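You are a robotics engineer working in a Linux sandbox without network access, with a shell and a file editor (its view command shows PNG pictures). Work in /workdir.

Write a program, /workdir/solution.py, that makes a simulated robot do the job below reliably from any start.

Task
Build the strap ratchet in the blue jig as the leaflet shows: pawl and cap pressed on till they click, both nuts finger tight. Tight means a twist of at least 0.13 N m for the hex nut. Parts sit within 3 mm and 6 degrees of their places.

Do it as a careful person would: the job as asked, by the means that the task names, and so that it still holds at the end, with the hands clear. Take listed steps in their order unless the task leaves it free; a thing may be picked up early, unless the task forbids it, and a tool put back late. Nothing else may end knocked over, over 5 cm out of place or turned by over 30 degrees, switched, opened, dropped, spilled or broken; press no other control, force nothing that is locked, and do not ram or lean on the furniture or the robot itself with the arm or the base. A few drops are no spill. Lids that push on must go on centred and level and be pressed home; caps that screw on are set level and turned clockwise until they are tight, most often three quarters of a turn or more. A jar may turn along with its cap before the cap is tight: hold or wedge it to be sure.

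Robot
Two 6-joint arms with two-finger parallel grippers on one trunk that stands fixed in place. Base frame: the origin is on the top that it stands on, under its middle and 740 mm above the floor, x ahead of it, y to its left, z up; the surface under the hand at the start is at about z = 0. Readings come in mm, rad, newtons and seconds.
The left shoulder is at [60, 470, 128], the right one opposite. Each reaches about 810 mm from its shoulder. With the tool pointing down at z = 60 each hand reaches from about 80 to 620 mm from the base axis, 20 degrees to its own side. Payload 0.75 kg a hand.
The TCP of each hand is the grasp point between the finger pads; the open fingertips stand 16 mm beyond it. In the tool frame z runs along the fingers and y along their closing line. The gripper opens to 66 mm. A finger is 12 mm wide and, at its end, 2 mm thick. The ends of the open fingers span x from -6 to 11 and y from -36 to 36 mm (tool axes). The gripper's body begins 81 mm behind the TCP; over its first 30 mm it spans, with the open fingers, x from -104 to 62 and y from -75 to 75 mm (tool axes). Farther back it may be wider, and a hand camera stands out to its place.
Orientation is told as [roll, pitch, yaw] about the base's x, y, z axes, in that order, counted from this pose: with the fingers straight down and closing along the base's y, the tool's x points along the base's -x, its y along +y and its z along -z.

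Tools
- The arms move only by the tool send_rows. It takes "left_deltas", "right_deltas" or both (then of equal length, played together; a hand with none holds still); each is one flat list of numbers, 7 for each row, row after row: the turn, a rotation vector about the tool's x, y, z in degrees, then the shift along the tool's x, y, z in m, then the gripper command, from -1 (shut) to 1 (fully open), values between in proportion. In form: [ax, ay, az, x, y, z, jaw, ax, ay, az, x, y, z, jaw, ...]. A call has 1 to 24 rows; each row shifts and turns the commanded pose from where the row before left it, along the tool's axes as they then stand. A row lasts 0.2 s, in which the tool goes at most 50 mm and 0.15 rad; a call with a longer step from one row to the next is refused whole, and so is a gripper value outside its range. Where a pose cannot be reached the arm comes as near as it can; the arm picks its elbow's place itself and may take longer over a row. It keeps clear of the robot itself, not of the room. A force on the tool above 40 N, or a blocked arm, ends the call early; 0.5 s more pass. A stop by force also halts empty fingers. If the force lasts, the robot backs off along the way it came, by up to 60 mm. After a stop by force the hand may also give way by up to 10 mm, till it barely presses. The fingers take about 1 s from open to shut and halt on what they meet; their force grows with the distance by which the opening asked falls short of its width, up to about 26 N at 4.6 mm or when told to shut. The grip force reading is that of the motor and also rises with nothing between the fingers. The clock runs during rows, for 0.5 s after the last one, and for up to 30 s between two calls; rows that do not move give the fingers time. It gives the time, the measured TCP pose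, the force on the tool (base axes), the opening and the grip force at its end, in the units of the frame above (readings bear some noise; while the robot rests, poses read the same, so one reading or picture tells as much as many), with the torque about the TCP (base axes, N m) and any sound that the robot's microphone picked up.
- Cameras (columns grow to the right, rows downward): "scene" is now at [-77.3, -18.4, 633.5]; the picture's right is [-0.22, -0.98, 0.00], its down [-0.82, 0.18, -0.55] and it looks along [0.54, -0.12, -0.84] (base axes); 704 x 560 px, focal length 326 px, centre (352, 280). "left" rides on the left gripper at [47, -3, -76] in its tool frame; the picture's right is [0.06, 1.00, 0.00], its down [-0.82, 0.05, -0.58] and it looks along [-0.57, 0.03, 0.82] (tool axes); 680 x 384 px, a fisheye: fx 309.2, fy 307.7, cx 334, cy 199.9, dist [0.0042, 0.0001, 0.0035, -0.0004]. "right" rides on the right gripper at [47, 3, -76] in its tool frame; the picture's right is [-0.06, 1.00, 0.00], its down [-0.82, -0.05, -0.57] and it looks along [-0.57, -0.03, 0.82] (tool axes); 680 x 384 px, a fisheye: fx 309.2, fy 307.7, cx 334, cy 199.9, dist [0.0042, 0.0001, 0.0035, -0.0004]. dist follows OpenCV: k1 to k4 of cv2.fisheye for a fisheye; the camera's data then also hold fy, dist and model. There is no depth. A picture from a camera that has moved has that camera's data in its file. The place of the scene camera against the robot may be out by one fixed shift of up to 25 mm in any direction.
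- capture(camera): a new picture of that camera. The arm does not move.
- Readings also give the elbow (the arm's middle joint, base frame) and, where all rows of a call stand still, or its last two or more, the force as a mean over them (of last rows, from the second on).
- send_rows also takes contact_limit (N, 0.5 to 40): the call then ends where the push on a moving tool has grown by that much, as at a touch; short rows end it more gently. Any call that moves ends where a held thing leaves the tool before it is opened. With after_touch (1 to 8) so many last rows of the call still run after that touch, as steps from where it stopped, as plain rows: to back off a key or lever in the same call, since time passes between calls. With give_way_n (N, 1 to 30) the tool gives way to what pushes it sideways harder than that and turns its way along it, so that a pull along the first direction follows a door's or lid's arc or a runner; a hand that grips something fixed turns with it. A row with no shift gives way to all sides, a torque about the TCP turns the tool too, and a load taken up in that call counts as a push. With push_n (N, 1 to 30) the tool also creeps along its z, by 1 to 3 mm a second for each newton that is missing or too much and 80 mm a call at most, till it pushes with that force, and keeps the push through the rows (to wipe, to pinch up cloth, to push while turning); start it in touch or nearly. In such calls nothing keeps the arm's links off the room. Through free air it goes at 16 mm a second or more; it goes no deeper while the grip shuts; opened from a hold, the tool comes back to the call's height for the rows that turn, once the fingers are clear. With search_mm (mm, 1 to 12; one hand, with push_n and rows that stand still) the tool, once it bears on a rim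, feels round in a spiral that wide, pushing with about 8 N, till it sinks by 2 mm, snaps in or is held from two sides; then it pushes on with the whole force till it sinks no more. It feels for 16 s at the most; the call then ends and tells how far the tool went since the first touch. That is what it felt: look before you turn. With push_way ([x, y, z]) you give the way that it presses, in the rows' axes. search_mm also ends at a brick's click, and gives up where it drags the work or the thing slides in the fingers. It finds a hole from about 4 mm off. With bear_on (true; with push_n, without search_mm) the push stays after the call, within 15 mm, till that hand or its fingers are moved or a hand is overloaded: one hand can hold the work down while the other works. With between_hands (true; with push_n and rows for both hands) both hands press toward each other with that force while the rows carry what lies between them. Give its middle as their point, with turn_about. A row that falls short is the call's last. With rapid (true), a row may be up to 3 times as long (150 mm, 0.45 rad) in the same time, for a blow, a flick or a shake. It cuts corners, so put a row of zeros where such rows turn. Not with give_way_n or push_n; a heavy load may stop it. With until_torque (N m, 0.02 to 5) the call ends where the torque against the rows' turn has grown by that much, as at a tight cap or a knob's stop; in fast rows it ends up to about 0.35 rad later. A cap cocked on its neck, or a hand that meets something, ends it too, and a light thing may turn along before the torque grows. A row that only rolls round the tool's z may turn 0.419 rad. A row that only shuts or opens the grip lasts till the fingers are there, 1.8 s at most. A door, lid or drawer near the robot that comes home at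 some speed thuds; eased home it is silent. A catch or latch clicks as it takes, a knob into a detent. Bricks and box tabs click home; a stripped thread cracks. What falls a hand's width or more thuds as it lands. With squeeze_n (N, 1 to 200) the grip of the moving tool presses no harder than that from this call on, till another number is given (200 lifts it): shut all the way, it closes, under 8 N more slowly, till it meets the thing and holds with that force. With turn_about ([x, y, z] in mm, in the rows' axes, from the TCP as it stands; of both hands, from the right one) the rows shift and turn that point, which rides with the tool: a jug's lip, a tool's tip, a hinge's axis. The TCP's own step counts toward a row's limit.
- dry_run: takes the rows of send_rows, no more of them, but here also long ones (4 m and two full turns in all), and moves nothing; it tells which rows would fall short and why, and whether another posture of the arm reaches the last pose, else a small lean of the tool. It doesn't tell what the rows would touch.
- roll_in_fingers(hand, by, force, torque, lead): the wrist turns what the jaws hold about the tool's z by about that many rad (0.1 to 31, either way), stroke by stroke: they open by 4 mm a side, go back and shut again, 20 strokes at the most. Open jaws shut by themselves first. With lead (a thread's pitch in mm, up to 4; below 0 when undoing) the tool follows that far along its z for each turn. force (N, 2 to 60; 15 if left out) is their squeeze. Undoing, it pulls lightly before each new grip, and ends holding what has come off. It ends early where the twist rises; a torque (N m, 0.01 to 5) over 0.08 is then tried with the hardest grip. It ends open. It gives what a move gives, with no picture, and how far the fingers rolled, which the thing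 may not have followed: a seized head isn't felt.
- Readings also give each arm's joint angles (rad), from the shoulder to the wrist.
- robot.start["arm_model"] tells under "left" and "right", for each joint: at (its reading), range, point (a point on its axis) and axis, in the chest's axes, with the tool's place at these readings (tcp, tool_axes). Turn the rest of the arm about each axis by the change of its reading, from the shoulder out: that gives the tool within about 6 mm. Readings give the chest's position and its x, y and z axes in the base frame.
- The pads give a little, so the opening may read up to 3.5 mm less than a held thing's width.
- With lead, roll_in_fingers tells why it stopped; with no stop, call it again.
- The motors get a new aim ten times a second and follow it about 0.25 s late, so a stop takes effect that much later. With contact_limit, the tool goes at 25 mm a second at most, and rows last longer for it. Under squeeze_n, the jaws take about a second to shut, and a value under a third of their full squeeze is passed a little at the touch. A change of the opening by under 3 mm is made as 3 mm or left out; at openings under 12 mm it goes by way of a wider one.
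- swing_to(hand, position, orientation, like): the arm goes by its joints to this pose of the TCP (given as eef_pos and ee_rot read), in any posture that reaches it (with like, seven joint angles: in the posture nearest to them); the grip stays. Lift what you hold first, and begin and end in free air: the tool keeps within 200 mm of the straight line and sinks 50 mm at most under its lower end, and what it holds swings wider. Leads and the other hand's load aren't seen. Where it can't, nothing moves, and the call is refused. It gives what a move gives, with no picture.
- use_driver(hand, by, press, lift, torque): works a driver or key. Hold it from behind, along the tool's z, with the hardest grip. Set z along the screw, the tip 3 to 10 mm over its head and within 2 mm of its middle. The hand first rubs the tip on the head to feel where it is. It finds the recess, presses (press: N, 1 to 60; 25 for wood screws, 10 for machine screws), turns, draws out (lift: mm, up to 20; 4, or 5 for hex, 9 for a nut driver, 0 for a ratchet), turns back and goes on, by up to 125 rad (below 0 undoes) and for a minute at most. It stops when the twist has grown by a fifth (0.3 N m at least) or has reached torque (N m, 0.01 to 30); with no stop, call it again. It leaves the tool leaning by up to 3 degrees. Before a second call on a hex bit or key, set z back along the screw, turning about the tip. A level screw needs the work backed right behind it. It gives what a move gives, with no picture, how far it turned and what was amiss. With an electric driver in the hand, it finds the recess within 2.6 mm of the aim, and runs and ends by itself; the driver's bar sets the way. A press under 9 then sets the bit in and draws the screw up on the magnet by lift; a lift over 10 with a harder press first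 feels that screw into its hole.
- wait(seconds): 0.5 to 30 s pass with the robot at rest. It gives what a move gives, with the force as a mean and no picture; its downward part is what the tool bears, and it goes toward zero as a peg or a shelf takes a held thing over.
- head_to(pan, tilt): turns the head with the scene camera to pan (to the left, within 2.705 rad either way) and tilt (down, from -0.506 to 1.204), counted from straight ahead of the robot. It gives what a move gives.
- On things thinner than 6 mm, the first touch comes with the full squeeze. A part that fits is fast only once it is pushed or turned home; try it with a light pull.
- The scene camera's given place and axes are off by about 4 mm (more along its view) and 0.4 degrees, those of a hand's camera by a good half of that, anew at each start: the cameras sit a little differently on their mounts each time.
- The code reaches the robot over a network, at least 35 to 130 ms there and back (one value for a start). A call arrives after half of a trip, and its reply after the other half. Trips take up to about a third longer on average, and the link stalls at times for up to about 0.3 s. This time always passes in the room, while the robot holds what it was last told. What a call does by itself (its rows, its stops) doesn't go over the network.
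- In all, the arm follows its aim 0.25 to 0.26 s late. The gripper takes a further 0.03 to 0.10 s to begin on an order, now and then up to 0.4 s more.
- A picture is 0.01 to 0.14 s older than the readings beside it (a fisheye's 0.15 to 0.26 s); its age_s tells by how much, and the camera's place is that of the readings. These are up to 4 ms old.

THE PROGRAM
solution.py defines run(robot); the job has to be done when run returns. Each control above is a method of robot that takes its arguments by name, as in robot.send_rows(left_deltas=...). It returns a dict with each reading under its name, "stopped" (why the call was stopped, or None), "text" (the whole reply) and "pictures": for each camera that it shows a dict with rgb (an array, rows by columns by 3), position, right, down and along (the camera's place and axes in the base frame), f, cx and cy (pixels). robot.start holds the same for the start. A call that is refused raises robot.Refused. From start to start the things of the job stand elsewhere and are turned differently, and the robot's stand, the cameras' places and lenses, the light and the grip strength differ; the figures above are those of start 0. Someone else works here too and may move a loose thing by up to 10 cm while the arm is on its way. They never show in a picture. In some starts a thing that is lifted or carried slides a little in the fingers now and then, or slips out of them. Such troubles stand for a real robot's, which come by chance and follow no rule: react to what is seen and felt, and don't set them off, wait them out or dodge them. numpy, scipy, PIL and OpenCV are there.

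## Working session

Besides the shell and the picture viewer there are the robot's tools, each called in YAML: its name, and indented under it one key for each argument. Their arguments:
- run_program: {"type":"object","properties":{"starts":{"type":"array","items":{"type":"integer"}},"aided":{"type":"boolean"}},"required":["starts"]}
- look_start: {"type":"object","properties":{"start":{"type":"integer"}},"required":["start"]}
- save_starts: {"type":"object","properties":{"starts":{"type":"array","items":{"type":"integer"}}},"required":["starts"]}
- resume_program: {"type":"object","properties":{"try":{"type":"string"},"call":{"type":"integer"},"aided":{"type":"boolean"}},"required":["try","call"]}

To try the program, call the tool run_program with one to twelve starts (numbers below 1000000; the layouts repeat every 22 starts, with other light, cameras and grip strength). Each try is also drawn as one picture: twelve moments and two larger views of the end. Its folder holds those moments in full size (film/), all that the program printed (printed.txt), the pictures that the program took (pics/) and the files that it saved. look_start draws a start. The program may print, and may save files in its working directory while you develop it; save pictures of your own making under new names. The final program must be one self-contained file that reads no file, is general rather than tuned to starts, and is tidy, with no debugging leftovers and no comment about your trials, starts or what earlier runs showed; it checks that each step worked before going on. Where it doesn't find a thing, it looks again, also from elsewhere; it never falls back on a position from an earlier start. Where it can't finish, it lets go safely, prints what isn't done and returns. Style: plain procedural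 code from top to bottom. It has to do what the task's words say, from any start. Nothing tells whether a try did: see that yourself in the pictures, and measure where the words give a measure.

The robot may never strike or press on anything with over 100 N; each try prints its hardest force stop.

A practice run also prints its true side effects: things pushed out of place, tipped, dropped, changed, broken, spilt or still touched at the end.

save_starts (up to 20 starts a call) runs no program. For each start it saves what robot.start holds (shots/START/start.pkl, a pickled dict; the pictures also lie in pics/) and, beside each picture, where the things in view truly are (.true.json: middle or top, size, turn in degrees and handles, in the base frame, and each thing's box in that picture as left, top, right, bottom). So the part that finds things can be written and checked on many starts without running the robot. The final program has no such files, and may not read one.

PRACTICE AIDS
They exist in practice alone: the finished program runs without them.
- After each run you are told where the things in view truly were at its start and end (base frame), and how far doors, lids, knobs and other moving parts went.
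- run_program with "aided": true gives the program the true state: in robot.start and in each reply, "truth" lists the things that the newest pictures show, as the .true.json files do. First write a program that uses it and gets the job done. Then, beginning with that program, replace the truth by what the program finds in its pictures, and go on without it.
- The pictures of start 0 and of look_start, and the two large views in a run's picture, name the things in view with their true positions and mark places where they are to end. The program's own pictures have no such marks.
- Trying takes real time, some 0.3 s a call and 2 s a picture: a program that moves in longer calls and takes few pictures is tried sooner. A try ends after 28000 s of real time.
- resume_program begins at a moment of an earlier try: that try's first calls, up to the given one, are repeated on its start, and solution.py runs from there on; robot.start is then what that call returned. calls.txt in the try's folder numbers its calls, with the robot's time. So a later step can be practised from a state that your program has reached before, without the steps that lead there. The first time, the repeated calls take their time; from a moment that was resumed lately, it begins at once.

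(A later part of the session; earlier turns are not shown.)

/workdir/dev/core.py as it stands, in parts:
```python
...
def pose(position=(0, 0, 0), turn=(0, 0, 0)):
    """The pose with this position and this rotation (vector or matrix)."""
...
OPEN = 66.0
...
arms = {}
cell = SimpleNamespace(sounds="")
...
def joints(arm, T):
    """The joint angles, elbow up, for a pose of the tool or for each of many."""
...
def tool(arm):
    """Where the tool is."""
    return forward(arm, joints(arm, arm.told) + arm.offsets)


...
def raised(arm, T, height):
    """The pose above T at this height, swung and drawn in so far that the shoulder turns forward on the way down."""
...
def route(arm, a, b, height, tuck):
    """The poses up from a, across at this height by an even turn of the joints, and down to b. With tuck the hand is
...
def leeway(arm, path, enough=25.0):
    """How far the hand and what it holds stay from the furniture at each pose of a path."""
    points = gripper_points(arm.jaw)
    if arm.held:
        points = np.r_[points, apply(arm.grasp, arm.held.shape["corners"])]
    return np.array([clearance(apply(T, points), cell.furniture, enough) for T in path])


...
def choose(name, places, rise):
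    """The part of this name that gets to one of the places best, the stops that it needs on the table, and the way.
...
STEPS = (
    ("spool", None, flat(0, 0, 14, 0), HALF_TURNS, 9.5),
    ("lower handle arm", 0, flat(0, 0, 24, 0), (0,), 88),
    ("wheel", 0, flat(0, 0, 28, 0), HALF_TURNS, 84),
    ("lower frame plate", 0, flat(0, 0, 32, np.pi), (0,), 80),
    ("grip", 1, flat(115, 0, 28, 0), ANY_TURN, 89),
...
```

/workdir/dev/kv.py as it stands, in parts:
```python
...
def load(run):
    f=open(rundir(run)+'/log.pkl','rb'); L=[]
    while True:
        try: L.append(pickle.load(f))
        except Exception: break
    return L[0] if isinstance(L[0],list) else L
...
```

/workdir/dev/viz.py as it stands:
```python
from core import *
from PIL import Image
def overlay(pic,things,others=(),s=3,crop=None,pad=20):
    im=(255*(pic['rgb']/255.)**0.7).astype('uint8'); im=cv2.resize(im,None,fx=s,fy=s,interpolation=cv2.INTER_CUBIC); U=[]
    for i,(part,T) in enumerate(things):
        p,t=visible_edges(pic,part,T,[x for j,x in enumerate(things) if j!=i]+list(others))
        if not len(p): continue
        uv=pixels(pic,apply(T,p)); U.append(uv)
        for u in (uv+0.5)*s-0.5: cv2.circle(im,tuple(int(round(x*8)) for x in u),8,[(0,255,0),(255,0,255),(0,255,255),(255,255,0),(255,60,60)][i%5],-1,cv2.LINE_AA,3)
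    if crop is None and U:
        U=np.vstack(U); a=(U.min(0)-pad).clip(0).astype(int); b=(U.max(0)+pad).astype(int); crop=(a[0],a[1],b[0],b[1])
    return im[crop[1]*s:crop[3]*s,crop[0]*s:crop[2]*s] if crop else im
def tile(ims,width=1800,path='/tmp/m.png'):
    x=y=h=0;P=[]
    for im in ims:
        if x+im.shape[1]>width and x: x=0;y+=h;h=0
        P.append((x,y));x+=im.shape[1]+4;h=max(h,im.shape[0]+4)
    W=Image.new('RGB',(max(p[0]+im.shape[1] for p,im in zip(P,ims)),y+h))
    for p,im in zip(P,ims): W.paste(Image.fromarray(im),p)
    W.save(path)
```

run_program:
  starts: [39,40,41,42,43,44,45,46,47,48,49,50]

```text
start 39: the program ran to its end; ended at 1374 s after 777 calls; force stops 0; side effects: none; picture: runs/045_start39/film.png
truly, at the start (base frame, mm): slotted spool middle [438.0, -43.0, 49.0], turned -127.0 degrees; lower handle arm middle [404.0, 322.0, 67.0], turned -81.0 degrees; toothed wheel middle [350.0, -240.0, 23.0], turned -90.0 degrees; lower frame plate middle [331.0, 306.0, 59.0], turned -81.0 degrees; spacer sleeve middle [260.0, 35.0, 27.0], turned 105.0 degrees; handle grip middle [177.0, -396.0, 35.0], turned -3.0 degrees; upper frame plate middle [257.0, 295.0, 28.0], turned -81.0 degrees; toothed wheel middle [350.0, -340.0, 23.0], turned -90.0 degrees; upper handle arm middle [182.0, 289.0, 23.0], turned -81.0 degrees; locking pawl middle [563.0, -358.0, 7.0], turned 120.0 degrees; spool cap middle [176.0, -323.0, 7.0], turned -126.0 degrees; hex nut middle [265.0, -264.0, 15.0], turned -56.0 degrees; hex nut middle [451.0, 8.0, 6.0], turned 116.0 degrees; plate rest middle [296.0, 304.0, 11.0], turned -81.0 degrees; ratchet parts board middle [350.0, -300.0, 14.0], turned -90.0 degrees; leaflet middle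 [630.0, -64.0, 133.0], turned -90.0 degrees
truly, at the end (base frame, mm): slotted spool middle [350.0, -1.0, 65.0], turned -88.0 degrees; lower handle arm middle [349.0, -55.0, 72.0], turned -90.0 degrees; toothed wheel middle [349.0, 0.0, 32.0], turned -90.0 degrees; lower frame plate middle [350.0, 46.0, 72.0], turned -91.0 degrees; spacer sleeve middle [351.0, 99.0, 65.0], turned 67.0 degrees; handle grip middle [349.0, -114.0, 65.0], turned 61.0 degrees; upper frame plate middle [350.0, 46.0, 99.0], turned -91.0 degrees; toothed wheel middle [349.0, -1.0, 98.0], turned -91.0 degrees; upper handle arm middle [349.0, -55.0, 102.0], turned -90.0 degrees; locking pawl middle [352.0, 44.0, 103.0], turned -93.0 degrees; spool cap middle [350.0, 0.0, 112.0], turned 95.0 degrees; hex nut middle [349.0, -115.0, 110.0], turned 0.0 degrees; hex nut middle [351.0, 99.0, 102.0], turned 153.0 degrees; plate rest middle [296.0, 304.0, 11.0], turned -82.0 degrees; ratchet parts board middle [350.0, -300.0, 14.0], turned -90.0 degrees
iction 0.01 [0.   0.36 0.37] w 18.3
[771 1360s] checkpoint built13
The ratchet is built.
[777 1374s] end wall 2152 cpu 87 rss 218

start 40: the program ran to its end; ended at 1302 s after 735 calls; force stops 0; side effects: none; picture: runs/045_start40/film.png
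truly, at the start (base frame, mm): slotted spool middle [248.0, -25.0, 49.0], turned 72.0 degrees; lower handle arm middle [348.0, 158.0, 67.0], turned -116.0 degrees; toothed wheel middle [332.0, -350.0, 23.0], turned -89.0 degrees; lower frame plate middle [278.0, 186.0, 59.0], turned -116.0 degrees; spacer sleeve middle [423.0, -418.0, 36.0], turned 48.0 degrees; handle grip middle [580.0, -516.0, 35.0], turned -19.0 degrees; upper frame plate middle [211.0, 219.0, 28.0], turned -116.0 degrees; toothed wheel middle [333.0, -450.0, 23.0], turned -89.0 degrees; upper handle arm middle [146.0, 257.0, 23.0], turned -116.0 degrees; locking pawl middle [472.0, -219.0, 7.0], turned 94.0 degrees; spool cap middle [222.0, -234.0, 7.0], turned -51.0 degrees; hex nut middle [502.0, -156.0, 6.0], turned 132.0 degrees; hex nut middle [207.0, -144.0, 6.0], turned 91.0 degrees; plate rest middle [248.0, 204.0, 11.0], turned -116.0 degrees; ratchet parts board middle [333.0, -410.0, 14.0], turned -89.0 degrees; leaflet middle [656.0, -145.0, 133.0], turned -93.0 degrees
truly, at the end (base frame, mm): slotted spool middle [349.0, -100.0, 65.0], turned 91.0 degrees; lower handle arm middle [350.0, -155.0, 72.0], turned -90.0 degrees; toothed wheel middle [349.0, -99.0, 98.0], turned 89.0 degrees; lower frame plate middle [350.0, -53.0, 72.0], turned -91.0 degrees; spacer sleeve middle [352.0, 1.0, 65.0], turned 102.0 degrees; handle grip middle [351.0, -215.0, 65.0], turned -21.0 degrees; upper frame plate middle [350.0, -52.0, 99.0], turned -91.0 degrees; toothed wheel middle [350.0, -100.0, 32.0], turned -89.0 degrees; upper handle arm middle [351.0, -155.0, 102.0], turned -89.0 degrees; locking pawl middle [352.0, -55.0, 103.0], turned -91.0 degrees; spool cap middle [349.0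, -100.0, 112.0], turned -59.0 degrees; hex nut middle [351.0, 0.0, 102.0], turned 137.0 degrees; hex nut middle [350.0, -215.0, 110.0], turned 61.0 degrees; ratchet parts board middle [333.0, -410.0, 14.0], turned -89.0 degrees
iction 0.02 [0.   0.31 0.37] w 18.0
[728 1287s] checkpoint built13
The ratchet is built.
[735 1302s] end wall 1973 cpu 86 rss 218

start 41: the program ran to its end; ended at 1252 s after 679 calls; force stops 0; side effects: none; picture: runs/045_start41/film.png
truly, at the start (base frame, mm): slotted spool middle [258.0, -252.0, 58.0], turned 35.0 degrees; lower handle arm middle [460.0, 362.0, 67.0], turned -109.0 degrees; toothed wheel middle [360.0, -104.0, 23.0], turned -91.0 degrees; lower frame plate middle [387.0, 381.0, 59.0], turned -109.0 degrees; spacer sleeve middle [251.0, 29.0, 27.0], turned -60.0 degrees; handle grip middle [296.0, -192.0, 44.0], turned 130.0 degrees; upper frame plate middle [316.0, 405.0, 28.0], turned -109.0 degrees; toothed wheel middle [358.0, -204.0, 23.0], turned -91.0 degrees; upper handle arm middle [247.0, 434.0, 23.0], turned -109.0 degrees; locking pawl middle [498.0, 81.0, 7.0], turned -16.0 degrees; spool cap middle [196.0, 44.0, 7.0], turned 49.0 degrees; hex nut middle [421.0, -310.0, 6.0], turned 171.0 degrees; hex nut middle [66.0, -75.0, 6.0], turned -174.0 degrees; ratchet parts board middle [359.0, -164.0, 14.0], turned -91.0 degrees; plate rest middle [355.0, 395.0, 11.0], turned -109.0 degrees; leaflet middle [657.0, 95.0, 133.0], turned -87.0 degrees
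truly, at the end (base frame, mm): slotted spool middle [349.0, 100.0, 65.0], turned 94.0 degrees; lower handle arm middle [349.0, 45.0, 72.0], turned -90.0 degrees; toothed wheel middle [349.0, 99.0, 98.0], turned -90.0 degrees; lower frame plate middle [350.0, 147.0, 72.0], turned -91.0 degrees; spacer sleeve middle [351.0, 200.0, 65.0], turned -1.0 degrees; handle grip middle [349.0, -15.0, 65.0], turned 134.0 degrees; upper frame plate middle [350.0, 146.0, 99.0], turned -91.0 degrees; toothed wheel middle [350.0, 100.0, 32.0], turned -89.0 degrees; upper handle arm middle [350.0, 45.0, 102.0], turned -90.0 degrees; locking pawl middle [351.0, 143.0, 103.0], turned -91.0 degrees; spool cap middle [349.0, 100.0, 112.0], turned 84.0 degrees; hex nut middle [349.0, -15.0, 110.0], turned -165.0 degrees; hex nut middle [350.0, 200.0, 102.0], turned 152.0 degrees; plate rest middle [355.0, 395.0, 11.0], turned -109.0 degrees
iction 0.04 [0.   0.32 0.39] w 18.2
[673 1238s] checkpoint built13
The ratchet is built.
[679 1252s] end wall 1757 cpu 83 rss 209

start 42: the program ran to its end; ended at 1146 s after 660 calls; force stops 0; side effects: none; picture: runs/045_start42/film.png
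truly, at the start (base frame, mm): slotted spool middle [70.0, -105.0, 49.0], turned -63.0 degrees; lower handle arm middle [457.0, 336.0, 67.0], turned -82.0 degrees; toothed wheel middle [365.0, -237.0, 23.0], turned -91.0 degrees; lower frame plate middle [384.0, 320.0, 59.0], turned -82.0 degrees; spacer sleeve middle [453.0, 92.0, 27.0], turned 158.0 degrees; handle grip middle [525.0, -154.0, 35.0], turned 67.0 degrees; upper frame plate middle [309.0, 310.0, 28.0], turned -82.0 degrees; toothed wheel middle [363.0, -337.0, 23.0], turned -91.0 degrees; upper handle arm middle [234.0, 305.0, 23.0], turned -82.0 degrees; locking pawl middle [469.0, -27.0, 7.0], turned 85.0 degrees; spool cap middle [231.0, -19.0, 7.0], turned -55.0 degrees; hex nut middle [417.0, -224.0, 15.0], turned 146.0 degrees; hex nut middle [589.0, -262.0, 6.0], turned 100.0 degrees; plate rest middle [349.0, 318.0, 11.0], turned -82.0 degrees; ratchet parts board middle [363.0, -297.0, 14.0], turned -91.0 degrees; leaflet middle [660.0, 83.0, 133.0], turned -91.0 degrees
truly, at the end (base frame, mm): slotted spool middle [349.0, 0.0, 65.0], turned -86.0 degrees; lower handle arm middle [350.0, -55.0, 72.0], turned -90.0 degrees; toothed wheel middle [350.0, -1.0, 32.0], turned -89.0 degrees; lower frame plate middle [350.0, 46.0, 72.0], turned -91.0 degrees; spacer sleeve middle [352.0, 99.0, 65.0], turned 114.0 degrees; handle grip middle [351.0, -115.0, 65.0], turned 73.0 degrees; upper frame plate middle [350.0, 46.0, 99.0], turned -92.0 degrees; toothed wheel middle [349.0, -1.0, 98.0], turned -90.0 degrees; upper handle arm middle [350.0, -55.0, 102.0], turned -90.0 degrees; locking pawl middle [351.0, 44.0, 103.0], turned -94.0 degrees; spool cap middle [349.0, 0.0, 112.0], turned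 -34.0 degrees; hex nut middle [350.0, -115.0, 110.0], turned -178.0 degrees; hex nut middle [351.0, 99.0, 102.0], turned 152.0 degrees; plate rest middle [349.0, 318.0, 11.0], turned -82.0 degrees; ratchet parts board middle [363.0, -297.0, 14.0], turned -91.0 degrees
n 0.02 [0.   0.23 0.37 0.36] w 18.2
[654 1132s] checkpoint built13
The ratchet is built.
[660 1146s] end wall 1709 cpu 78 rss 218

start 43: the program ran to its end; ended at 1150 s after 687 calls; force stops 0; side effects: none; picture: runs/045_start43/film.png
truly, at the start (base frame, mm): slotted spool middle [268.0, -78.0, 49.0], turned 161.0 degrees; lower handle arm middle [443.0, 325.0, 67.0], turned -97.0 degrees; toothed wheel middle [350.0, -140.0, 23.0], turned -90.0 degrees; lower frame plate middle [368.0, 329.0, 59.0], turned -97.0 degrees; spacer sleeve middle [446.0, 56.0, 27.0], turned 88.0 degrees; handle grip middle [630.0, -299.0, 35.0], turned 53.0 degrees; upper frame plate middle [294.0, 338.0, 28.0], turned -97.0 degrees; toothed wheel middle [350.0, -240.0, 23.0], turned -90.0 degrees; upper handle arm middle [220.0, 353.0, 23.0], turned -97.0 degrees; locking pawl middle [187.0, -244.0, 7.0], turned -168.0 degrees; spool cap middle [176.0, -361.0, 7.0], turned -48.0 degrees; hex nut middle [503.0, 0.0, 6.0], turned -146.0 degrees; hex nut middle [249.0, 25.0, 6.0], turned 57.0 degrees; ratchet parts board middle [350.0, -200.0, 14.0], turned -90.0 degrees; plate rest middle [334.0, 336.0, 11.0], turned -97.0 degrees; leaflet middle [650.0, 189.0, 133.0], turned -87.0 degrees
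truly, at the end (base frame, mm): slotted spool middle [349.0, 100.0, 65.0], turned 94.0 degrees; lower handle arm middle [349.0, 45.0, 72.0], turned -90.0 degrees; toothed wheel middle [349.0, 100.0, 98.0], turned -90.0 degrees; lower frame plate middle [350.0, 146.0, 72.0], turned -91.0 degrees; spacer sleeve middle [352.0, 199.0, 65.0], turned 131.0 degrees; handle grip middle [350.0, -15.0, 65.0], turned 95.0 degrees; upper frame plate middle [350.0, 146.0, 99.0], turned -92.0 degrees; toothed wheel middle [349.0, 100.0, 32.0], turned -89.0 degrees; upper handle arm middle [349.0, 45.0, 102.0], turned -90.0 degrees; locking pawl middle [351.0, 144.0, 103.0], turned -94.0 degrees; spool cap middle [349.0, 100.0, 112.0], turned 134.0 degrees; hex nut middle [351.0, 199.0, 102.0], turned -148.0 degrees; hex nut middle [349.0, -15.0, 110.0], turned 78.0 degrees; plate rest middle [334.0, 336.0, 11.0], turned -97.0 degrees
iction 0.02 [0.   0.33 0.4 ] w 18.4
[681 1138s] checkpoint built13
The ratchet is built.
[687 1150s] end wall 1684 cpu 76 rss 209

start 44: the program ran to its end; ended at 1344 s after 767 calls; force stops 0; side effects: none; picture: runs/045_start44/film.png
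truly, at the start (base frame, mm): slotted spool middle [380.0, -170.0, 49.0], turned -60.0 degrees; lower handle arm middle [314.0, 179.0, 67.0], turned -99.0 degrees; toothed wheel middle [273.0, -335.0, 23.0], turned -77.0 degrees; lower frame plate middle [239.0, 185.0, 59.0], turned -99.0 degrees; spacer sleeve middle [12.0, -147.0, 27.0], turned -35.0 degrees; handle grip middle [441.0, -263.0, 14.0], turned 101.0 degrees; upper frame plate middle [165.0, 196.0, 28.0], turned -99.0 degrees; toothed wheel middle [296.0, -432.0, 23.0], turned -77.0 degrees; upper handle arm middle [92.0, 213.0, 23.0], turned -99.0 degrees; locking pawl middle [130.0, -181.0, 7.0], turned 145.0 degrees; spool cap middle [291.0, -500.0, 16.0], turned 32.0 degrees; hex nut middle [343.0, -43.0, 6.0], turned 50.0 degrees; hex nut middle [340.0, -87.0, 6.0], turned -139.0 degrees; leaflet middle [519.0, -18.0, 133.0], turned -88.0 degrees; plate rest middle [205.0, 193.0, 11.0], turned -99.0 degrees; ratchet parts board middle [287.0, -393.0, 14.0], turned -77.0 degrees
truly, at the end (base frame, mm): slotted spool middle [250.0, -100.0, 65.0], turned -90.0 degrees; lower handle arm middle [250.0, -155.0, 72.0], turned -90.0 degrees; toothed wheel middle [250.0, -100.0, 32.0], turned -89.0 degrees; lower frame plate middle [250.0, -52.0, 72.0], turned -91.0 degrees; spacer sleeve middle [252.0, 1.0, 65.0], turned -22.0 degrees; handle grip middle [251.0, -215.0, 65.0], turned 31.0 degrees; upper frame plate middle [250.0, -52.0, 99.0], turned -91.0 degrees; toothed wheel middle [249.0, -99.0, 98.0], turned 89.0 degrees; upper handle arm middle [251.0, -155.0, 102.0], turned -89.0 degrees; locking pawl middle [251.0, -55.0, 103.0], turned -95.0 degrees; spool cap middle [250.0, -100.0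, 112.0], turned 89.0 degrees; hex nut middle [251.0, 1.0, 102.0], turned 93.0 degrees; hex nut middle [251.0, -215.0, 110.0], turned -118.0 degrees; ratchet parts board middle [287.0, -393.0, 14.0], turned -77.0 degrees
ction 0.05 [0.   0.35 0.35] w 18.3
[760 1329s] checkpoint built13
The ratchet is built.
[767 1344s] end wall 1894 cpu 105 rss 246

start 45: the program ran to its end; ended at 1190 s after 674 calls; force stops 0; side effects: none; picture: runs/045_start45/film.png
truly, at the start (base frame, mm): slotted spool middle [71.0, -81.0, 49.0], turned -75.0 degrees; lower handle arm middle [430.0, 396.0, 67.0], turned -84.0 degrees; toothed wheel middle [306.0, -171.0, 23.0], turned -86.0 degrees; lower frame plate middle [356.0, 382.0, 59.0], turned -84.0 degrees; spacer sleeve middle [454.0, -75.0, 27.0], turned -115.0 degrees; handle grip middle [403.0, -188.0, 44.0], turned 158.0 degrees; upper frame plate middle [282.0, 375.0, 28.0], turned -84.0 degrees; toothed wheel middle [314.0, -271.0, 23.0], turned -86.0 degrees; upper handle arm middle [206.0, 372.0, 23.0], turned -84.0 degrees; locking pawl middle [189.0, -58.0, 7.0], turned 169.0 degrees; spool cap middle [477.0, -151.0, 7.0], turned -82.0 degrees; hex nut middle [196.0, 20.0, 6.0], turned -33.0 degrees; hex nut middle [174.0, 109.0, 6.0], turned -67.0 degrees; plate rest middle [321.0, 382.0, 11.0], turned -84.0 degrees; ratchet parts board middle [311.0, -231.0, 14.0], turned -86.0 degrees; leaflet middle [608.0, 10.0, 133.0], turned -89.0 degrees
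truly, at the end (base frame, mm): slotted spool middle [300.0, 100.0, 65.0], turned -88.0 degrees; lower handle arm middle [299.0, 44.0, 72.0], turned -90.0 degrees; toothed wheel middle [299.0, 99.0, 32.0], turned -91.0 degrees; lower frame plate middle [300.0, 146.0, 72.0], turned -91.0 degrees; spacer sleeve middle [302.0, 199.0, 65.0], turned -112.0 degrees; handle grip middle [299.0, -15.0, 65.0], turned 138.0 degrees; upper frame plate middle [300.0, 146.0, 99.0], turned -92.0 degrees; toothed wheel middle [299.0, 100.0, 98.0], turned -92.0 degrees; upper handle arm middle [299.0, 45.0, 102.0], turned -90.0 degrees; locking pawl middle [302.0, 144.0, 103.0], turned -91.0 degrees; spool cap middle [300.0, 100.0, 112.0], turned -57.0 degrees; hex nut middle [299.0, -16.0, 110.0], turned -164.0 degrees; hex nut middle [301.0, 199.0, 102.0], turned -30.0 degrees; plate rest middle [321.0, 382.0, 11.0], turned -84.0 degrees; ratchet parts board middle [311.0, -231.0, 14.0], turned -86.0 degrees
iction 0.04 [0.   0.41 0.49] w 18.2
[668 1177s] checkpoint built13
The ratchet is built.
[674 1190s] end wall 1855 cpu 73 rss 206

start 46: the program ran to its end; ended at 1126 s after 676 calls; force stops 0; side effects: none; picture: runs/045_start46/film.png
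truly, at the start (base frame, mm): slotted spool middle [531.0, -182.0, 49.0], turned -80.0 degrees; lower handle arm middle [467.0, 323.0, 67.0], turned -98.0 degrees; toothed wheel middle [334.0, -175.0, 23.0], turned -89.0 degrees; lower frame plate middle [392.0, 327.0, 59.0], turned -98.0 degrees; spacer sleeve middle [271.0, 34.0, 27.0], turned -17.0 degrees; handle grip middle [498.0, -108.0, 35.0], turned -63.0 degrees; upper frame plate middle [318.0, 337.0, 28.0], turned -98.0 degrees; toothed wheel middle [335.0, -275.0, 23.0], turned -89.0 degrees; upper handle arm middle [244.0, 353.0, 23.0], turned -98.0 degrees; locking pawl middle [447.0, -86.0, 7.0], turned -97.0 degrees; spool cap middle [383.0, -419.0, 7.0], turned -157.0 degrees; hex nut middle [195.0, -24.0, 6.0], turned -135.0 degrees; hex nut middle [513.0, -270.0, 6.0], turned -78.0 degrees; ratchet parts board middle [335.0, -235.0, 14.0], turned -89.0 degrees; plate rest middle [358.0, 335.0, 11.0], turned -98.0 degrees; leaflet middle [645.0, 117.0, 133.0], turned -93.0 degrees
truly, at the end (base frame, mm): slotted spool middle [350.0, 50.0, 65.0], turned -87.0 degrees; lower handle arm middle [350.0, -5.0, 72.0], turned -90.0 degrees; toothed wheel middle [350.0, 50.0, 32.0], turned -90.0 degrees; lower frame plate middle [350.0, 97.0, 72.0], turned -91.0 degrees; spacer sleeve middle [351.0, 149.0, 65.0], turned -100.0 degrees; handle grip middle [350.0, -65.0, 65.0], turned -46.0 degrees; upper frame plate middle [350.0, 97.0, 99.0], turned -92.0 degrees; toothed wheel middle [349.0, 50.0, 98.0], turned -91.0 degrees; upper handle arm middle [350.0, -5.0, 102.0], turned -90.0 degrees; locking pawl middle [351.0, 94.0, 103.0], turned -96.0 degrees; spool cap middle [350.0, 50.0, 112.0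], turned -105.0 degrees; hex nut middle [350.0, -65.0, 110.0], turned -164.0 degrees; hex nut middle [351.0, 150.0, 102.0], turned -29.0 degrees; plate rest middle [358.0, 335.0, 11.0], turned -98.0 degrees; ratchet parts board middle [335.0, -235.0, 14.0], turned -89.0 degrees
ction -0.01 [0.   0.43 0.46] w 18.1
[670 1112s] checkpoint built13
The ratchet is built.
[676 1126s] end wall 1705 cpu 75 rss 218

start 47: the program ran to its end; ended at 1283 s after 837 calls; force stops 0; side effects: none; picture: runs/045_start47/film.png
truly, at the start (base frame, mm): slotted spool middle [130.0, 1.0, 49.0], turned -146.0 degrees; lower handle arm middle [425.0, 333.0, 67.0], turned -104.0 degrees; toothed wheel middle [370.0, -101.0, 23.0], turned -79.0 degrees; lower frame plate middle [351.0, 345.0, 59.0], turned -104.0 degrees; spacer sleeve middle [411.0, 1.0, 27.0], turned -45.0 degrees; handle grip middle [136.0, -180.0, 35.0], turned -111.0 degrees; upper frame plate middle [278.0, 363.0, 28.0], turned -104.0 degrees; toothed wheel middle [389.0, -199.0, 23.0], turned -79.0 degrees; upper handle arm middle [206.0, 387.0, 23.0], turned -104.0 degrees; locking pawl middle [230.0, 101.0, 7.0], turned 165.0 degrees; spool cap middle [195.0, -39.0, 7.0], turned -63.0 degrees; hex nut middle [486.0, 100.0, 6.0], turned 62.0 degrees; hex nut middle [295.0, -395.0, 6.0], turned 9.0 degrees; ratchet parts board middle [381.0, -160.0, 14.0], turned -79.0 degrees; plate rest middle [317.0, 357.0, 11.0], turned -104.0 degrees; leaflet middle [663.0, 12.0, 133.0], turned -90.0 degrees
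truly, at the end (base frame, mm): slotted spool middle [350.0, 100.0, 65.0], turned -94.0 degrees; lower handle arm middle [350.0, 44.0, 72.0], turned -90.0 degrees; toothed wheel middle [350.0, 99.0, 32.0], turned -90.0 degrees; lower frame plate middle [350.0, 146.0, 72.0], turned -91.0 degrees; spacer sleeve middle [352.0, 199.0, 65.0], turned -157.0 degrees; handle grip middle [350.0, -15.0, 65.0], turned -135.0 degrees; upper frame plate middle [351.0, 147.0, 99.0], turned -91.0 degrees; toothed wheel middle [349.0, 100.0, 98.0], turned -92.0 degrees; upper handle arm middle [350.0, 45.0, 102.0], turned -90.0 degrees; locking pawl middle [352.0, 144.0, 103.0], turned -93.0 degrees; spool cap middle [350.0, 100.0, 112.0], turned -28.0 degrees; hex nut middle [351.0, 199.0, 102.0], turned 33.0 degrees; hex nut middle [350.0, -16.0, 110.0], turned 17.0 degrees; plate rest middle [317.0, 357.0, 11.0], turned -104.0 degrees
riction 0.0 [0.   0.34 0.4 ] w 18.1
[831 1270s] checkpoint built13
The ratchet is built.
[837 1283s] end wall 1849 cpu 90 rss 209

start 48: the program ran to its end; ended at 1052 s after 664 calls; force stops 0; side effects: none; picture: runs/045_start48/film.png
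truly, at the start (base frame, mm): slotted spool middle [197.0, -389.0, 49.0], turned -5.0 degrees; lower handle arm middle [422.0, 349.0, 67.0], turned -70.0 degrees; toothed wheel middle [363.0, -264.0, 23.0], turned -87.0 degrees; lower frame plate middle [353.0, 319.0, 59.0], turned -70.0 degrees; spacer sleeve middle [274.0, -396.0, 36.0], turned 8.0 degrees; handle grip middle [167.0, -294.0, 35.0], turned 88.0 degrees; upper frame plate middle [282.0, 294.0, 28.0], turned -70.0 degrees; toothed wheel middle [369.0, -364.0, 23.0], turned -87.0 degrees; upper handle arm middle [210.0, 274.0, 23.0], turned -70.0 degrees; locking pawl middle [201.0, -129.0, 7.0], turned 24.0 degrees; spool cap middle [492.0, -112.0, 7.0], turned 101.0 degrees; hex nut middle [338.0, -499.0, 6.0], turned -34.0 degrees; hex nut middle [225.0, -11.0, 6.0], turned -80.0 degrees; plate rest middle [319.0, 310.0, 11.0], turned -70.0 degrees; ratchet parts board middle [366.0, -324.0, 14.0], turned -87.0 degrees; leaflet middle [642.0, 75.0, 133.0], turned -86.0 degrees
truly, at the end (base frame, mm): slotted spool middle [350.0, 0.0, 65.0], turned -91.0 degrees; lower handle arm middle [349.0, -55.0, 72.0], turned -90.0 degrees; lower frame plate middle [350.0, 47.0, 72.0], turned -91.0 degrees; spacer sleeve middle [350.0, 101.0, 65.0], turned -36.0 degrees; handle grip middle [350.0, -114.0, 65.0], turned 108.0 degrees; upper frame plate middle [350.0, 47.0, 99.0], turned -91.0 degrees; toothed wheel middle [349.0, 0.0, 98.0], turned -91.0 degrees; upper handle arm middle [350.0, -54.0, 102.0], turned -90.0 degrees; locking pawl middle [352.0, 44.0, 103.0], turned -91.0 degrees; spool cap middle [350.0, 0.0, 112.0], turned 102.0 degrees; hex nut middle [350.0, 100.0, 102.0], turned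 32.0 degrees; hex nut middle [350.0, -114.0, 110.0], turned -120.0 degrees; ratchet parts board middle [366.0, -324.0, 14.0], turned -87.0 degrees; plate rest middle [319.0, 310.0, 11.0], turned -70.0 degrees
iction 0.04 [0.   0.27 0.38] w 18.1
[658 1039s] checkpoint built13
The ratchet is built.
[664 1052s] end wall 1633 cpu 77 rss 218

start 49: the program ran to its end; ended at 1144 s after 682 calls; force stops 0; side effects: none; picture: runs/045_start49/film.png
truly, at the start (base frame, mm): slotted spool middle [167.0, 63.0, 49.0], turned -83.0 degrees; lower handle arm middle [436.0, 432.0, 67.0], turned -67.0 degrees; toothed wheel middle [356.0, -157.0, 23.0], turned -88.0 degrees; lower frame plate middle [369.0, 398.0, 59.0], turned -67.0 degrees; spacer sleeve middle [258.0, 95.0, 27.0], turned -77.0 degrees; handle grip middle [484.0, -65.0, 35.0], turned -43.0 degrees; upper frame plate middle [300.0, 368.0, 28.0], turned -67.0 degrees; toothed wheel middle [360.0, -257.0, 23.0], turned -88.0 degrees; upper handle arm middle [229.0, 343.0, 23.0], turned -67.0 degrees; locking pawl middle [100.0, -131.0, 7.0], turned -166.0 degrees; spool cap middle [454.0, 1.0, 7.0], turned 107.0 degrees; hex nut middle [243.0, 46.0, 6.0], turned 62.0 degrees; hex nut middle [609.0, -213.0, 6.0], turned -1.0 degrees; ratchet parts board middle [358.0, -217.0, 14.0], turned -88.0 degrees; plate rest middle [336.0, 387.0, 11.0], turned -67.0 degrees; leaflet middle [652.0, 38.0, 133.0], turned -92.0 degrees
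truly, at the end (base frame, mm): slotted spool middle [349.0, 100.0, 65.0], turned -87.0 degrees; lower handle arm middle [350.0, 44.0, 72.0], turned -89.0 degrees; toothed wheel middle [350.0, 99.0, 32.0], turned -89.0 degrees; lower frame plate middle [349.0, 147.0, 72.0], turned -91.0 degrees; spacer sleeve middle [350.0, 200.0, 65.0], turned -44.0 degrees; handle grip middle [351.0, -16.0, 65.0], turned -26.0 degrees; upper frame plate middle [349.0, 147.0, 99.0], turned -91.0 degrees; toothed wheel middle [349.0, 100.0, 98.0], turned -89.0 degrees; upper handle arm middle [350.0, 45.0, 102.0], turned -89.0 degrees; locking pawl middle [351.0, 144.0, 103.0], turned -93.0 degrees; spool cap middle [349.0, 100.0, 112.0], turned 165.0 degrees; hex nut middle [351.0, -16.0, 110.0], turned 16.0 degrees; hex nut middle [350.0, 200.0, 102.0], turned 151.0 degrees; plate rest middle [336.0, 387.0, 11.0], turned -67.0 degrees; ratchet parts board middle [359.0, -217.0, 14.0], turned -88.0 degrees
iction 0.04 [0.   0.4  0.42] w 18.2
[676 1131s] checkpoint built13
The ratchet is built.
[682 1144s] end wall 1700 cpu 84 rss 209

start 50: the program ran to its end; ended at 982 s after 571 calls; force stops 0; side effects: none; picture: runs/045_start50/film.png
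truly, at the start (base frame, mm): slotted spool middle [456.0, 52.0, 49.0], turned -102.0 degrees; lower handle arm middle [425.0, 354.0, 67.0], turned -64.0 degrees; toothed wheel middle [338.0, -257.0, 23.0], turned -88.0 degrees; lower frame plate middle [360.0, 317.0, 59.0], turned -64.0 degrees; spacer sleeve middle [267.0, 11.0, 27.0], turned -15.0 degrees; handle grip middle [446.0, -81.0, 35.0], turned -153.0 degrees; upper frame plate middle [292.0, 285.0, 28.0], turned -64.0 degrees; toothed wheel middle [341.0, -357.0, 23.0], turned -88.0 degrees; upper handle arm middle [222.0, 257.0, 23.0], turned -64.0 degrees; locking pawl middle [71.0, -59.0, 7.0], turned 79.0 degrees; spool cap middle [587.0, -297.0, 7.0], turned 40.0 degrees; hex nut middle [485.0, -139.0, 6.0], turned -56.0 degrees; hex nut middle [518.0, -378.0, 6.0], turned -154.0 degrees; ratchet parts board middle [340.0, -317.0, 14.0], turned -88.0 degrees; plate rest middle [327.0, 305.0, 11.0], turned -64.0 degrees; leaflet middle [633.0, -22.0, 133.0], turned -91.0 degrees
truly, at the end (base frame, mm): slotted spool middle [350.0, 0.0, 65.0], turned -91.0 degrees; lower handle arm middle [351.0, -54.0, 72.0], turned -90.0 degrees; toothed wheel middle [350.0, 1.0, 32.0], turned -90.0 degrees; lower frame plate middle [351.0, 48.0, 72.0], turned -90.0 degrees; spacer sleeve middle [351.0, 101.0, 65.0], turned -53.0 degrees; handle grip middle [351.0, -115.0, 65.0], turned -140.0 degrees; upper frame plate middle [351.0, 47.0, 99.0], turned -91.0 degrees; toothed wheel middle [350.0, 0.0, 98.0], turned -90.0 degrees; upper handle arm middle [350.0, -55.0, 102.0], turned -89.0 degrees; locking pawl middle [71.0, -59.0, 7.0], turned 79.0 degrees; spool cap middle [350.0, 0.0, 112.0], turned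 65.0 degrees; hex nut middle [485.0, -139.0, 6.0], turned -56.0 degrees; hex nut middle [518.0, -378.0, 6.0], turned -154.0 degrees; ratchet parts board middle [340.0, -317.0, 14.0], turned -88.0 degrees; plate rest middle [327.0, 305.0, 11.0], turned -64.0 degrees
 into its place

Stopped: the pawl does not get into its place. Not done: pawl, nut, nut.
[571 982s] end wall 1290 cpu 79 rss 209
```

```bash
cd /workdir && grep -n "built10" runs/045_start50/log.txt; awk '/checkpoint built10/{f=1} f' runs/045_start50/log.txt | cut -c1-200 | head -70
```

```text
352:[497 890s] checkpoint built10
[497 890s] checkpoint built10
[498 890s] ===== pawl stops 0 left from [ 76. -63.   9.] tilt 0 lean 10 turn -165 to [359.  54.  96.] [-0.92  0.64  1.14 -0.07  1.21 -2.72]
[500 897s]    route 6 gap -15 of 8
[500 897s] TROUBLE the left arm finds no free way
[505 903s] ===== pawl stops 0 left from [ 76. -63.   9.] tilt 0 lean 10 turn -165 to [359.  54.  96.] [-0.92  0.64  1.14 -0.07  1.21 -2.72]
[505 903s]    route 6 gap -15 of 8
[505 903s] TROUBLE the left arm finds no free way
[510 909s] ===== pawl stops 0 left from [ 76. -63.   9.] tilt 0 lean 10 turn -165 to [359.  54.  96.] [-0.92  0.64  1.14 -0.07  1.21 -2.72]
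[510 909s]    route 6 gap -15 of 8
[510 909s] TROUBLE the left arm finds no free way
[515 914s] ===== pawl stops 0 left from [ 76. -63.   9.] tilt 0 lean 10 turn -165 to [359.  54.  96.] [-0.92  0.64  1.14 -0.07  1.21 -2.72]
[515 914s]    route 6 gap -15 of 8
[515 914s] TROUBLE the left arm finds no free way
[520 920s] ===== pawl stops 0 left from [ 76. -63.   9.] tilt 0 lean 10 turn -165 to [359.  54.  96.] [-0.92  0.64  1.14 -0.07  1.21 -2.72]
[520 920s]    route 6 gap -15 of 8
[520 920s] TROUBLE the left arm finds no free way
[525 926s] ===== pawl stops 0 left from [ 76. -63.   9.] tilt 0 lean 10 turn -165 to [359.  54.  96.] [-0.92  0.64  1.14 -0.07  1.21 -2.72]
[525 926s]    route 6 gap -15 of 8
[525 926s] TROUBLE the left arm finds no free way
[530 932s] ===== pawl stops 0 left from [ 76. -63.   9.] tilt 0 lean 10 turn -165 to [359.  54.  96.] [-0.92  0.64  1.14 -0.07  1.21 -2.72]
[530 932s]    route 6 gap -15 of 8
[530 932s] TROUBLE the left arm finds no free way
[535 937s] ===== pawl stops 0 left from [ 76. -63.   9.] tilt 0 lean 10 turn -165 to [359.  54.  96.] [-0.92  0.64  1.14 -0.07  1.21 -2.72]
[535 937s]    route 6 gap -15 of 8
[535 937s] TROUBLE the left arm finds no free way
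[540 943s] ===== pawl stops 0 left from [ 76. -63.   9.] tilt 0 lean 10 turn -165 to [359.  54.  96.] [-0.92  0.64  1.14 -0.07  1.21 -2.72]
[540 943s]    route 6 gap -15 of 8
[540 943s] TROUBLE the left arm finds no free way
[545 949s] ===== pawl stops 0 left from [ 76. -63.   9.] tilt 0 lean 10 turn -165 to [359.  54.  96.] [-0.92  0.64  1.14 -0.07  1.21 -2.72]
[545 949s]    route 6 gap -15 of 8
[545 949s] TROUBLE the left arm finds no free way
[550 955s] ===== pawl stops 0 left from [ 76. -63.   9.] tilt 0 lean 10 turn -165 to [359.  54.  96.] [-0.92  0.64  1.14 -0.07  1.21 -2.72]
[550 955s]    route 6 gap -15 of 8
[550 955s] TROUBLE the left arm finds no free way
[555 960s] ===== pawl stops 0 left from [ 76. -63.   9.] tilt 0 lean 10 turn -165 to [359.  54.  96.] [-0.92  0.64  1.14 -0.07  1.21 -2.72]
[555 960s]    route 6 gap -15 of 8
[555 960s] TROUBLE the left arm finds no free way
[560 966s] ===== pawl stops 0 left from [ 76. -63.   9.] tilt 0 lean 10 turn -165 to [359.  54.  96.] [-0.92  0.64  1.14 -0.07  1.21 -2.72]
[560 966s]    route 6 gap -15 of 8
[560 966s] TROUBLE the left arm finds no free way
[565 972s] ===== pawl stops 0 left from [ 76. -63.   9.] tilt 0 lean 10 turn -165 to [359.  54.  96.] [-0.92  0.64  1.14 -0.07  1.21 -2.72]
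[565 972s]    route 6 gap -15 of 8
[565 972s] TROUBLE the left arm finds no free way
Traceback (most recent call last):
  File "solution.py", line 2000, in run
    turn = do_step(name, mate, place, turns, entry)
  File "solution.py", line 1972, in do_step
    raise Trouble(f"the {name} does not get into its place")
<run_path>.Trouble: the pawl does not get into its place

Stopped: the pawl does not get into its place. Not done: pawl, nut, nut.
[571 982s] end wall 1290 cpu 79 rss 209
```

```bash
cd /workdir && for s in 39 40 41 42 43 44 45 46 47 48 49 50; do echo "== $s"; grep -E "TROUBLE|SLID|MISPLACED|put [2-5]|!! .*(force|reach)" runs/045_start$s/log.txt | cut -c1-150 | head -12; done
```

```text
== 39
   !! 285 send_rows None [('right hand out of reach, approached as far as the arm can', "row 1 (row 1: the arm would meet the robot's body; short by 4
[598 1023s] put 2 [-0.51 -0.91 14.57  0.17  0.88  1.23] pull [-0.4  1.4 -4.9]
[613 1055s] put 3 [-0.33 -0.59 14.12  1.41  0.12  0.54] pull [ 3.2  1.4 -2.7]
[618 1066s] TROUBLE the nut is not on its stud
== 40
[199 373s] TROUBLE the wheel slipped out of the fingers
[545 948s] MISPLACED pawl
== 41
== 42
== 43
== 44
[141 308s] MISPLACED spool
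[231 471s] TROUBLE the wheel slipped out of the fingers
== 45
[348 621s] put 2 [ 0.32 -0.42 -1.84  1.11 -7.23 -0.1 ] pull [ 1.1 -2.5  2.7]
[368 655s] put 3 [-0.01 -0.7   0.5   0.44 -0.07  0.39] pull [ 2.3 -1.7 -7.4]
== 46
== 47
[345 578s] MISPLACED sleeve
[572 829s] TROUBLE the fingers missed the cap
== 48
== 49
[451 729s] MISPLACED pawl
== 50
[500 897s] TROUBLE the left arm finds no free way
[505 903s] TROUBLE the left arm finds no free way
[510 909s] TROUBLE the left arm finds no free way
[515 914s] TROUBLE the left arm finds no free way
[520 920s] TROUBLE the left arm finds no free way
[525 926s] TROUBLE the left arm finds no free way
[530 932s] TROUBLE the left arm finds no free way
[535 937s] TROUBLE the left arm finds no free way
[540 943s] TROUBLE the left arm finds no free way
[545 949s] TROUBLE the left arm finds no free way
[550 955s] TROUBLE the left arm finds no free way
[555 960s] TROUBLE the left arm finds no free way
```

```bash
cd /workdir/dev && cat kv.py | head -40; cat > t_rt.py <<'EOF'
from kv import *
import core
core.say=print; core.passable=lambda a,T: joints(a,T)[2]<2.35
d=pickle.load(open('/workdir/runs/045_start50/ck_built10.pkl','rb')); arms.update(d['arms']); cell.__dict__.update(d['cell'].__dict__)
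name,mate,place,turns,entry=STEPS[10]
part,stops,(arm,G,P)=choose(name,[cell.jig@place],entry+22)
print(arm.hand, part.pose[:3,3], stops)
T=raised(arm,part.pose@G,(part.pose@G)[2,3]+55); arm.jaw=OPEN
print(T, leeway(arm,[part.pose@G,T]))
for more,tuck in ((0,0),(0,.15),(60,.3),(140,0)):
    path=route(arm,tool(arm),T,170+more,tuck)
    l=leeway(arm,path)
    for U,g in list(zip(path,l))[-16:]: print(U[:3,3].round(), U[:3,2].round(2), U[:3,0].round(2), round(g))
    print()
EOF
python3 t_rt.py
```

```text
import sys,pickle,glob
sys.path.insert(0,'/workdir/dev')
import core
from core import *
import viz
np.set_printoptions(precision=2,suppress=True,linewidth=200)
DEG=np.array([1,1,1,57.3,57.3,57.3])
def rundir(n): return (glob.glob(f'/workdir/runs/{n}') or sorted(glob.glob(f'/workdir/runs/{n}*')))[-1]
def load(run):
    f=open(rundir(run)+'/log.pkl','rb'); L=[]
    while True:
        try: L.append(pickle.load(f))
        except Exception: break
    return L[0] if isinstance(L[0],list) else L
def keeps(run):
    L=load(run); out=[]
    for l in L:
        if l[0]=='keep':
            p=dict(l[2]); p['tag']=l[1]
            a=[a for a in p['arms'].values() if size((tool(a)@a.mount)[:3,3]-p['eye'][:3,3])<1]
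            p['arm']=a[0] if a else None
            p['cover']=fingers(inv(a[0].mount),a[0].opening) if a else []
            out.append(p)
    return out
def ov(p,things,s=3,crop=None,pad=20,label=None):
    im=viz.overlay(p,[(a,inv(p['eye'])@T) for a,T in things],p['cover'],s,crop,pad).copy()
    cv2.putText(im,label or f"{p.get('n')} {p.get('tag')}",(3,14),0,0.5,(255,255,0),1); return im
def raw(p,crop=(0,0,680,384),s=2): return ov(p,[],s,crop)
import json
FULL = {"spool": "slotted spool", "wheel": "toothed wheel", "grip": "handle grip", "sleeve": "spacer sleeve", "cap": "spool cap", "pawl": "locking pawl", "nut": "hex nut","board":"ratchet parts board","rest":"plate rest"}
def truth(s,name): return [t for t in json.load(open(f'/workdir/shots/{s%22}/pics/000_scene.true.json'))['things'] if t['name']==FULL.get(name,name)]
def survey(run):
    """scan pictures with the converged calibration"""
    d=pickle.load(open(rundir(run)+'/ck_cal.pkl','rb')); K=[p for p in keeps(run) if p['tag'] in('scan','sight','scene')]
    arms.update(d['arms']); cell.__dict__.update(d['cell'].__dict__); fit_arms(); out=[]
    for p in K:
        if p['tag']=='scene': cell.scene=p; continue
        if p['arm'] is None: continue
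        a=arms[p['arm'].hand]; a.told=p['arm'].told; p['eye']=tool(a)@a.mount; p['cover']=fingers(inv(a.mount),66); p['hand']=a.hand; out.append(p)
    return out
left [ 71.64 -72.8    2.75] 0
[[ -0.09   1.    -0.02  72.2 ]
 [  0.98   0.09   0.15 -78.66]
 [  0.15  -0.    -0.99  78.06]
 [  0.     0.     0.     1.  ]] [12.69 10.38]
[312.  69. 194.] [-0.06  0.07 -1.  ] [-0.57  0.81  0.09] 25
[287.  45. 191.] [-0.05  0.08 -1.  ] [-0.52  0.85  0.09] 25
[260.  23. 188.] [-0.05  0.08 -1.  ] [-0.46  0.88  0.1 ] 25
[232.   4. 185.] [-0.05  0.09 -0.99] [-0.4   0.91  0.1 ] 25
[202. -13. 182.] [-0.04  0.1  -0.99] [-0.34  0.93  0.11] 25
[171. -28. 179.] [-0.03  0.1  -0.99] [-0.28  0.95  0.11] 25
[139. -40. 176.] [-0.03  0.11 -0.99] [-0.22  0.97  0.11] 25
[105. -49. 173.] [-0.02  0.12 -0.99] [-0.16  0.98  0.12] 0
[ 72. -56. 170.] [-0.01  0.12 -0.99] [-0.09  0.99  0.12] -15
[ 72. -68. 152.] [-0.01  0.1  -0.99] [-0.09  0.99  0.1 ] -5
[ 72. -79. 134.] [-0.01  0.08 -1.  ] [-0.09  0.99  0.08] 4
[ 72. -79. 108.] [-0.01  0.12 -0.99] [-0.09  0.99  0.12] 7
[ 72. -79.  96.] [-0.02  0.13 -0.99] [-0.09  0.99  0.13] 9
[ 72. -79.  87.] [-0.02  0.14 -0.99] [-0.09  0.99  0.14] 10
[ 72. -79.  81.] [-0.02  0.14 -0.99] [-0.09  0.99  0.14] 10
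[ 72. -79.  78.] [-0.02  0.15 -0.99] [-0.09  0.98  0.15] 10

[279. 134. 195.] [-0.06  0.07 -1.  ] [-0.59  0.8   0.09] 25
[254. 109. 191.] [-0.05  0.08 -1.  ] [-0.52  0.85  0.09] 25
[226.  87. 187.] [-0.05  0.09 -1.  ] [-0.45  0.89  0.1 ] 25
[200.  64. 184.] [-0.04  0.09 -0.99] [-0.38  0.92  0.1 ] 25
[178.  36. 181.] [-0.04  0.1  -0.99] [-0.32  0.94  0.11] 25
[154.  10. 178.] [-0.03  0.11 -0.99] [-0.26  0.96  0.11] 25
[129. -14. 175.] [-0.03  0.11 -0.99] [-0.21  0.97  0.11] 21
[101. -36. 173.] [-0.02  0.12 -0.99] [-0.15  0.98  0.12] -8
[ 72. -56. 170.] [-0.01  0.12 -0.99] [-0.09  0.99  0.12] -15
[ 72. -68. 152.] [-0.01  0.1  -0.99] [-0.09  0.99  0.1 ] -5
[ 72. -79. 134.] [-0.01  0.08 -1.  ] [-0.09  0.99  0.08] 4
[ 72. -79. 108.] [-0.01  0.12 -0.99] [-0.09  0.99  0.12] 7
[ 72. -79.  96.] [-0.02  0.13 -0.99] [-0.09  0.99  0.13] 9
[ 72. -79.  87.] [-0.02  0.14 -0.99] [-0.09  0.99  0.14] 10
[ 72. -79.  81.] [-0.02  0.14 -0.99] [-0.09  0.99  0.14] 10
[ 72. -79.  78.] [-0.02  0.15 -0.99] [-0.09  0.98  0.15] 10

[149.  69. 233.] [-0.01  0.01 -1.  ] [-0.28  0.96  0.01] 25
[133.  38. 232.] [-0.01  0.01 -1.  ] [-0.23  0.97  0.01] 25
[114.   8. 231.] [-0.01  0.01 -1.  ] [-0.18  0.98  0.01] 12
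[ 94. -20. 231.] [-0.01  0.01 -1.  ] [-0.14  0.99  0.01] -11
[ 71. -47. 230.] [-0.01  0.01 -1.  ] [-0.09  1.    0.02] -26
[ 72. -50. 212.] [-0.01  0.05 -1.  ] [-0.09  0.99  0.05] -28
[ 72. -53. 194.] [-0.01  0.08 -1.  ] [-0.09  0.99  0.08] -22
[ 72. -54. 176.] [-0.01  0.12 -0.99] [-0.09  0.99  0.12] -17
[ 72. -64. 158.] [-0.01  0.11 -0.99] [-0.09  0.99  0.11] -9
[ 72. -77. 140.] [-0.01  0.08 -1.  ] [-0.09  0.99  0.08] 1
[ 72. -79. 122.] [-0.01  0.1  -0.99] [-0.09  0.99  0.1 ] 6
[ 72. -79. 108.] [-0.01  0.12 -0.99] [-0.09  0.99  0.12] 7
[ 72. -79.  96.] [-0.02  0.13 -0.99] [-0.09  0.99  0.13] 9
[ 72. -79.  87.] [-0.02  0.14 -0.99] [-0.09  0.99  0.14] 10
[ 72. -79.  81.] [-0.02  0.14 -0.99] [-0.09  0.99  0.14] 10
[ 72. -79.  78.] [-0.02  0.15 -0.99] [-0.09  0.98  0.15] 10

[ 71. -24. 310.] [-0.01 -0.14 -0.99] [-0.09  0.99 -0.14] -26
[ 71. -31. 292.] [-0.01 -0.11 -0.99] [-0.09  0.99 -0.11] -25
[ 71. -36. 274.] [-0.01 -0.07 -1.  ] [-0.09  0.99 -0.07] -24
[ 71. -41. 256.] [-0.01 -0.04 -1.  ] [-0.09  1.   -0.03] -27
[ 71. -45. 238.] [-0.01 -0.   -1.  ] [-0.09  1.    0.  ] -26
[ 72. -49. 220.] [-0.01  0.03 -1.  ] [-0.09  1.    0.03] -25
[ 72. -52. 202.] [-0.01  0.07 -1.  ] [-0.09  0.99  0.07] -25
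[ 72. -54. 184.] [-0.01  0.1  -0.99] [-0.09  0.99  0.1 ] -19
[ 72. -58. 166.] [-0.01  0.12 -0.99] [-0.09  0.99  0.12] -13
[ 72. -71. 148.] [-0.01  0.09 -1.  ] [-0.09  0.99  0.1 ] -3
[ 72. -79. 130.] [-0.01  0.09 -1.  ] [-0.09  0.99  0.09] 4
[ 72. -79. 108.] [-0.01  0.12 -0.99] [-0.09  0.99  0.12] 7
[ 72. -79.  96.] [-0.02  0.13 -0.99] [-0.09  0.99  0.13] 9
[ 72. -79.  87.] [-0.02  0.14 -0.99] [-0.09  0.99  0.14] 10
[ 72. -79.  81.] [-0.02  0.14 -0.99] [-0.09  0.99  0.14] 10
[ 72. -79.  78.] [-0.02  0.15 -0.99] [-0.09  0.98  0.15] 10
```

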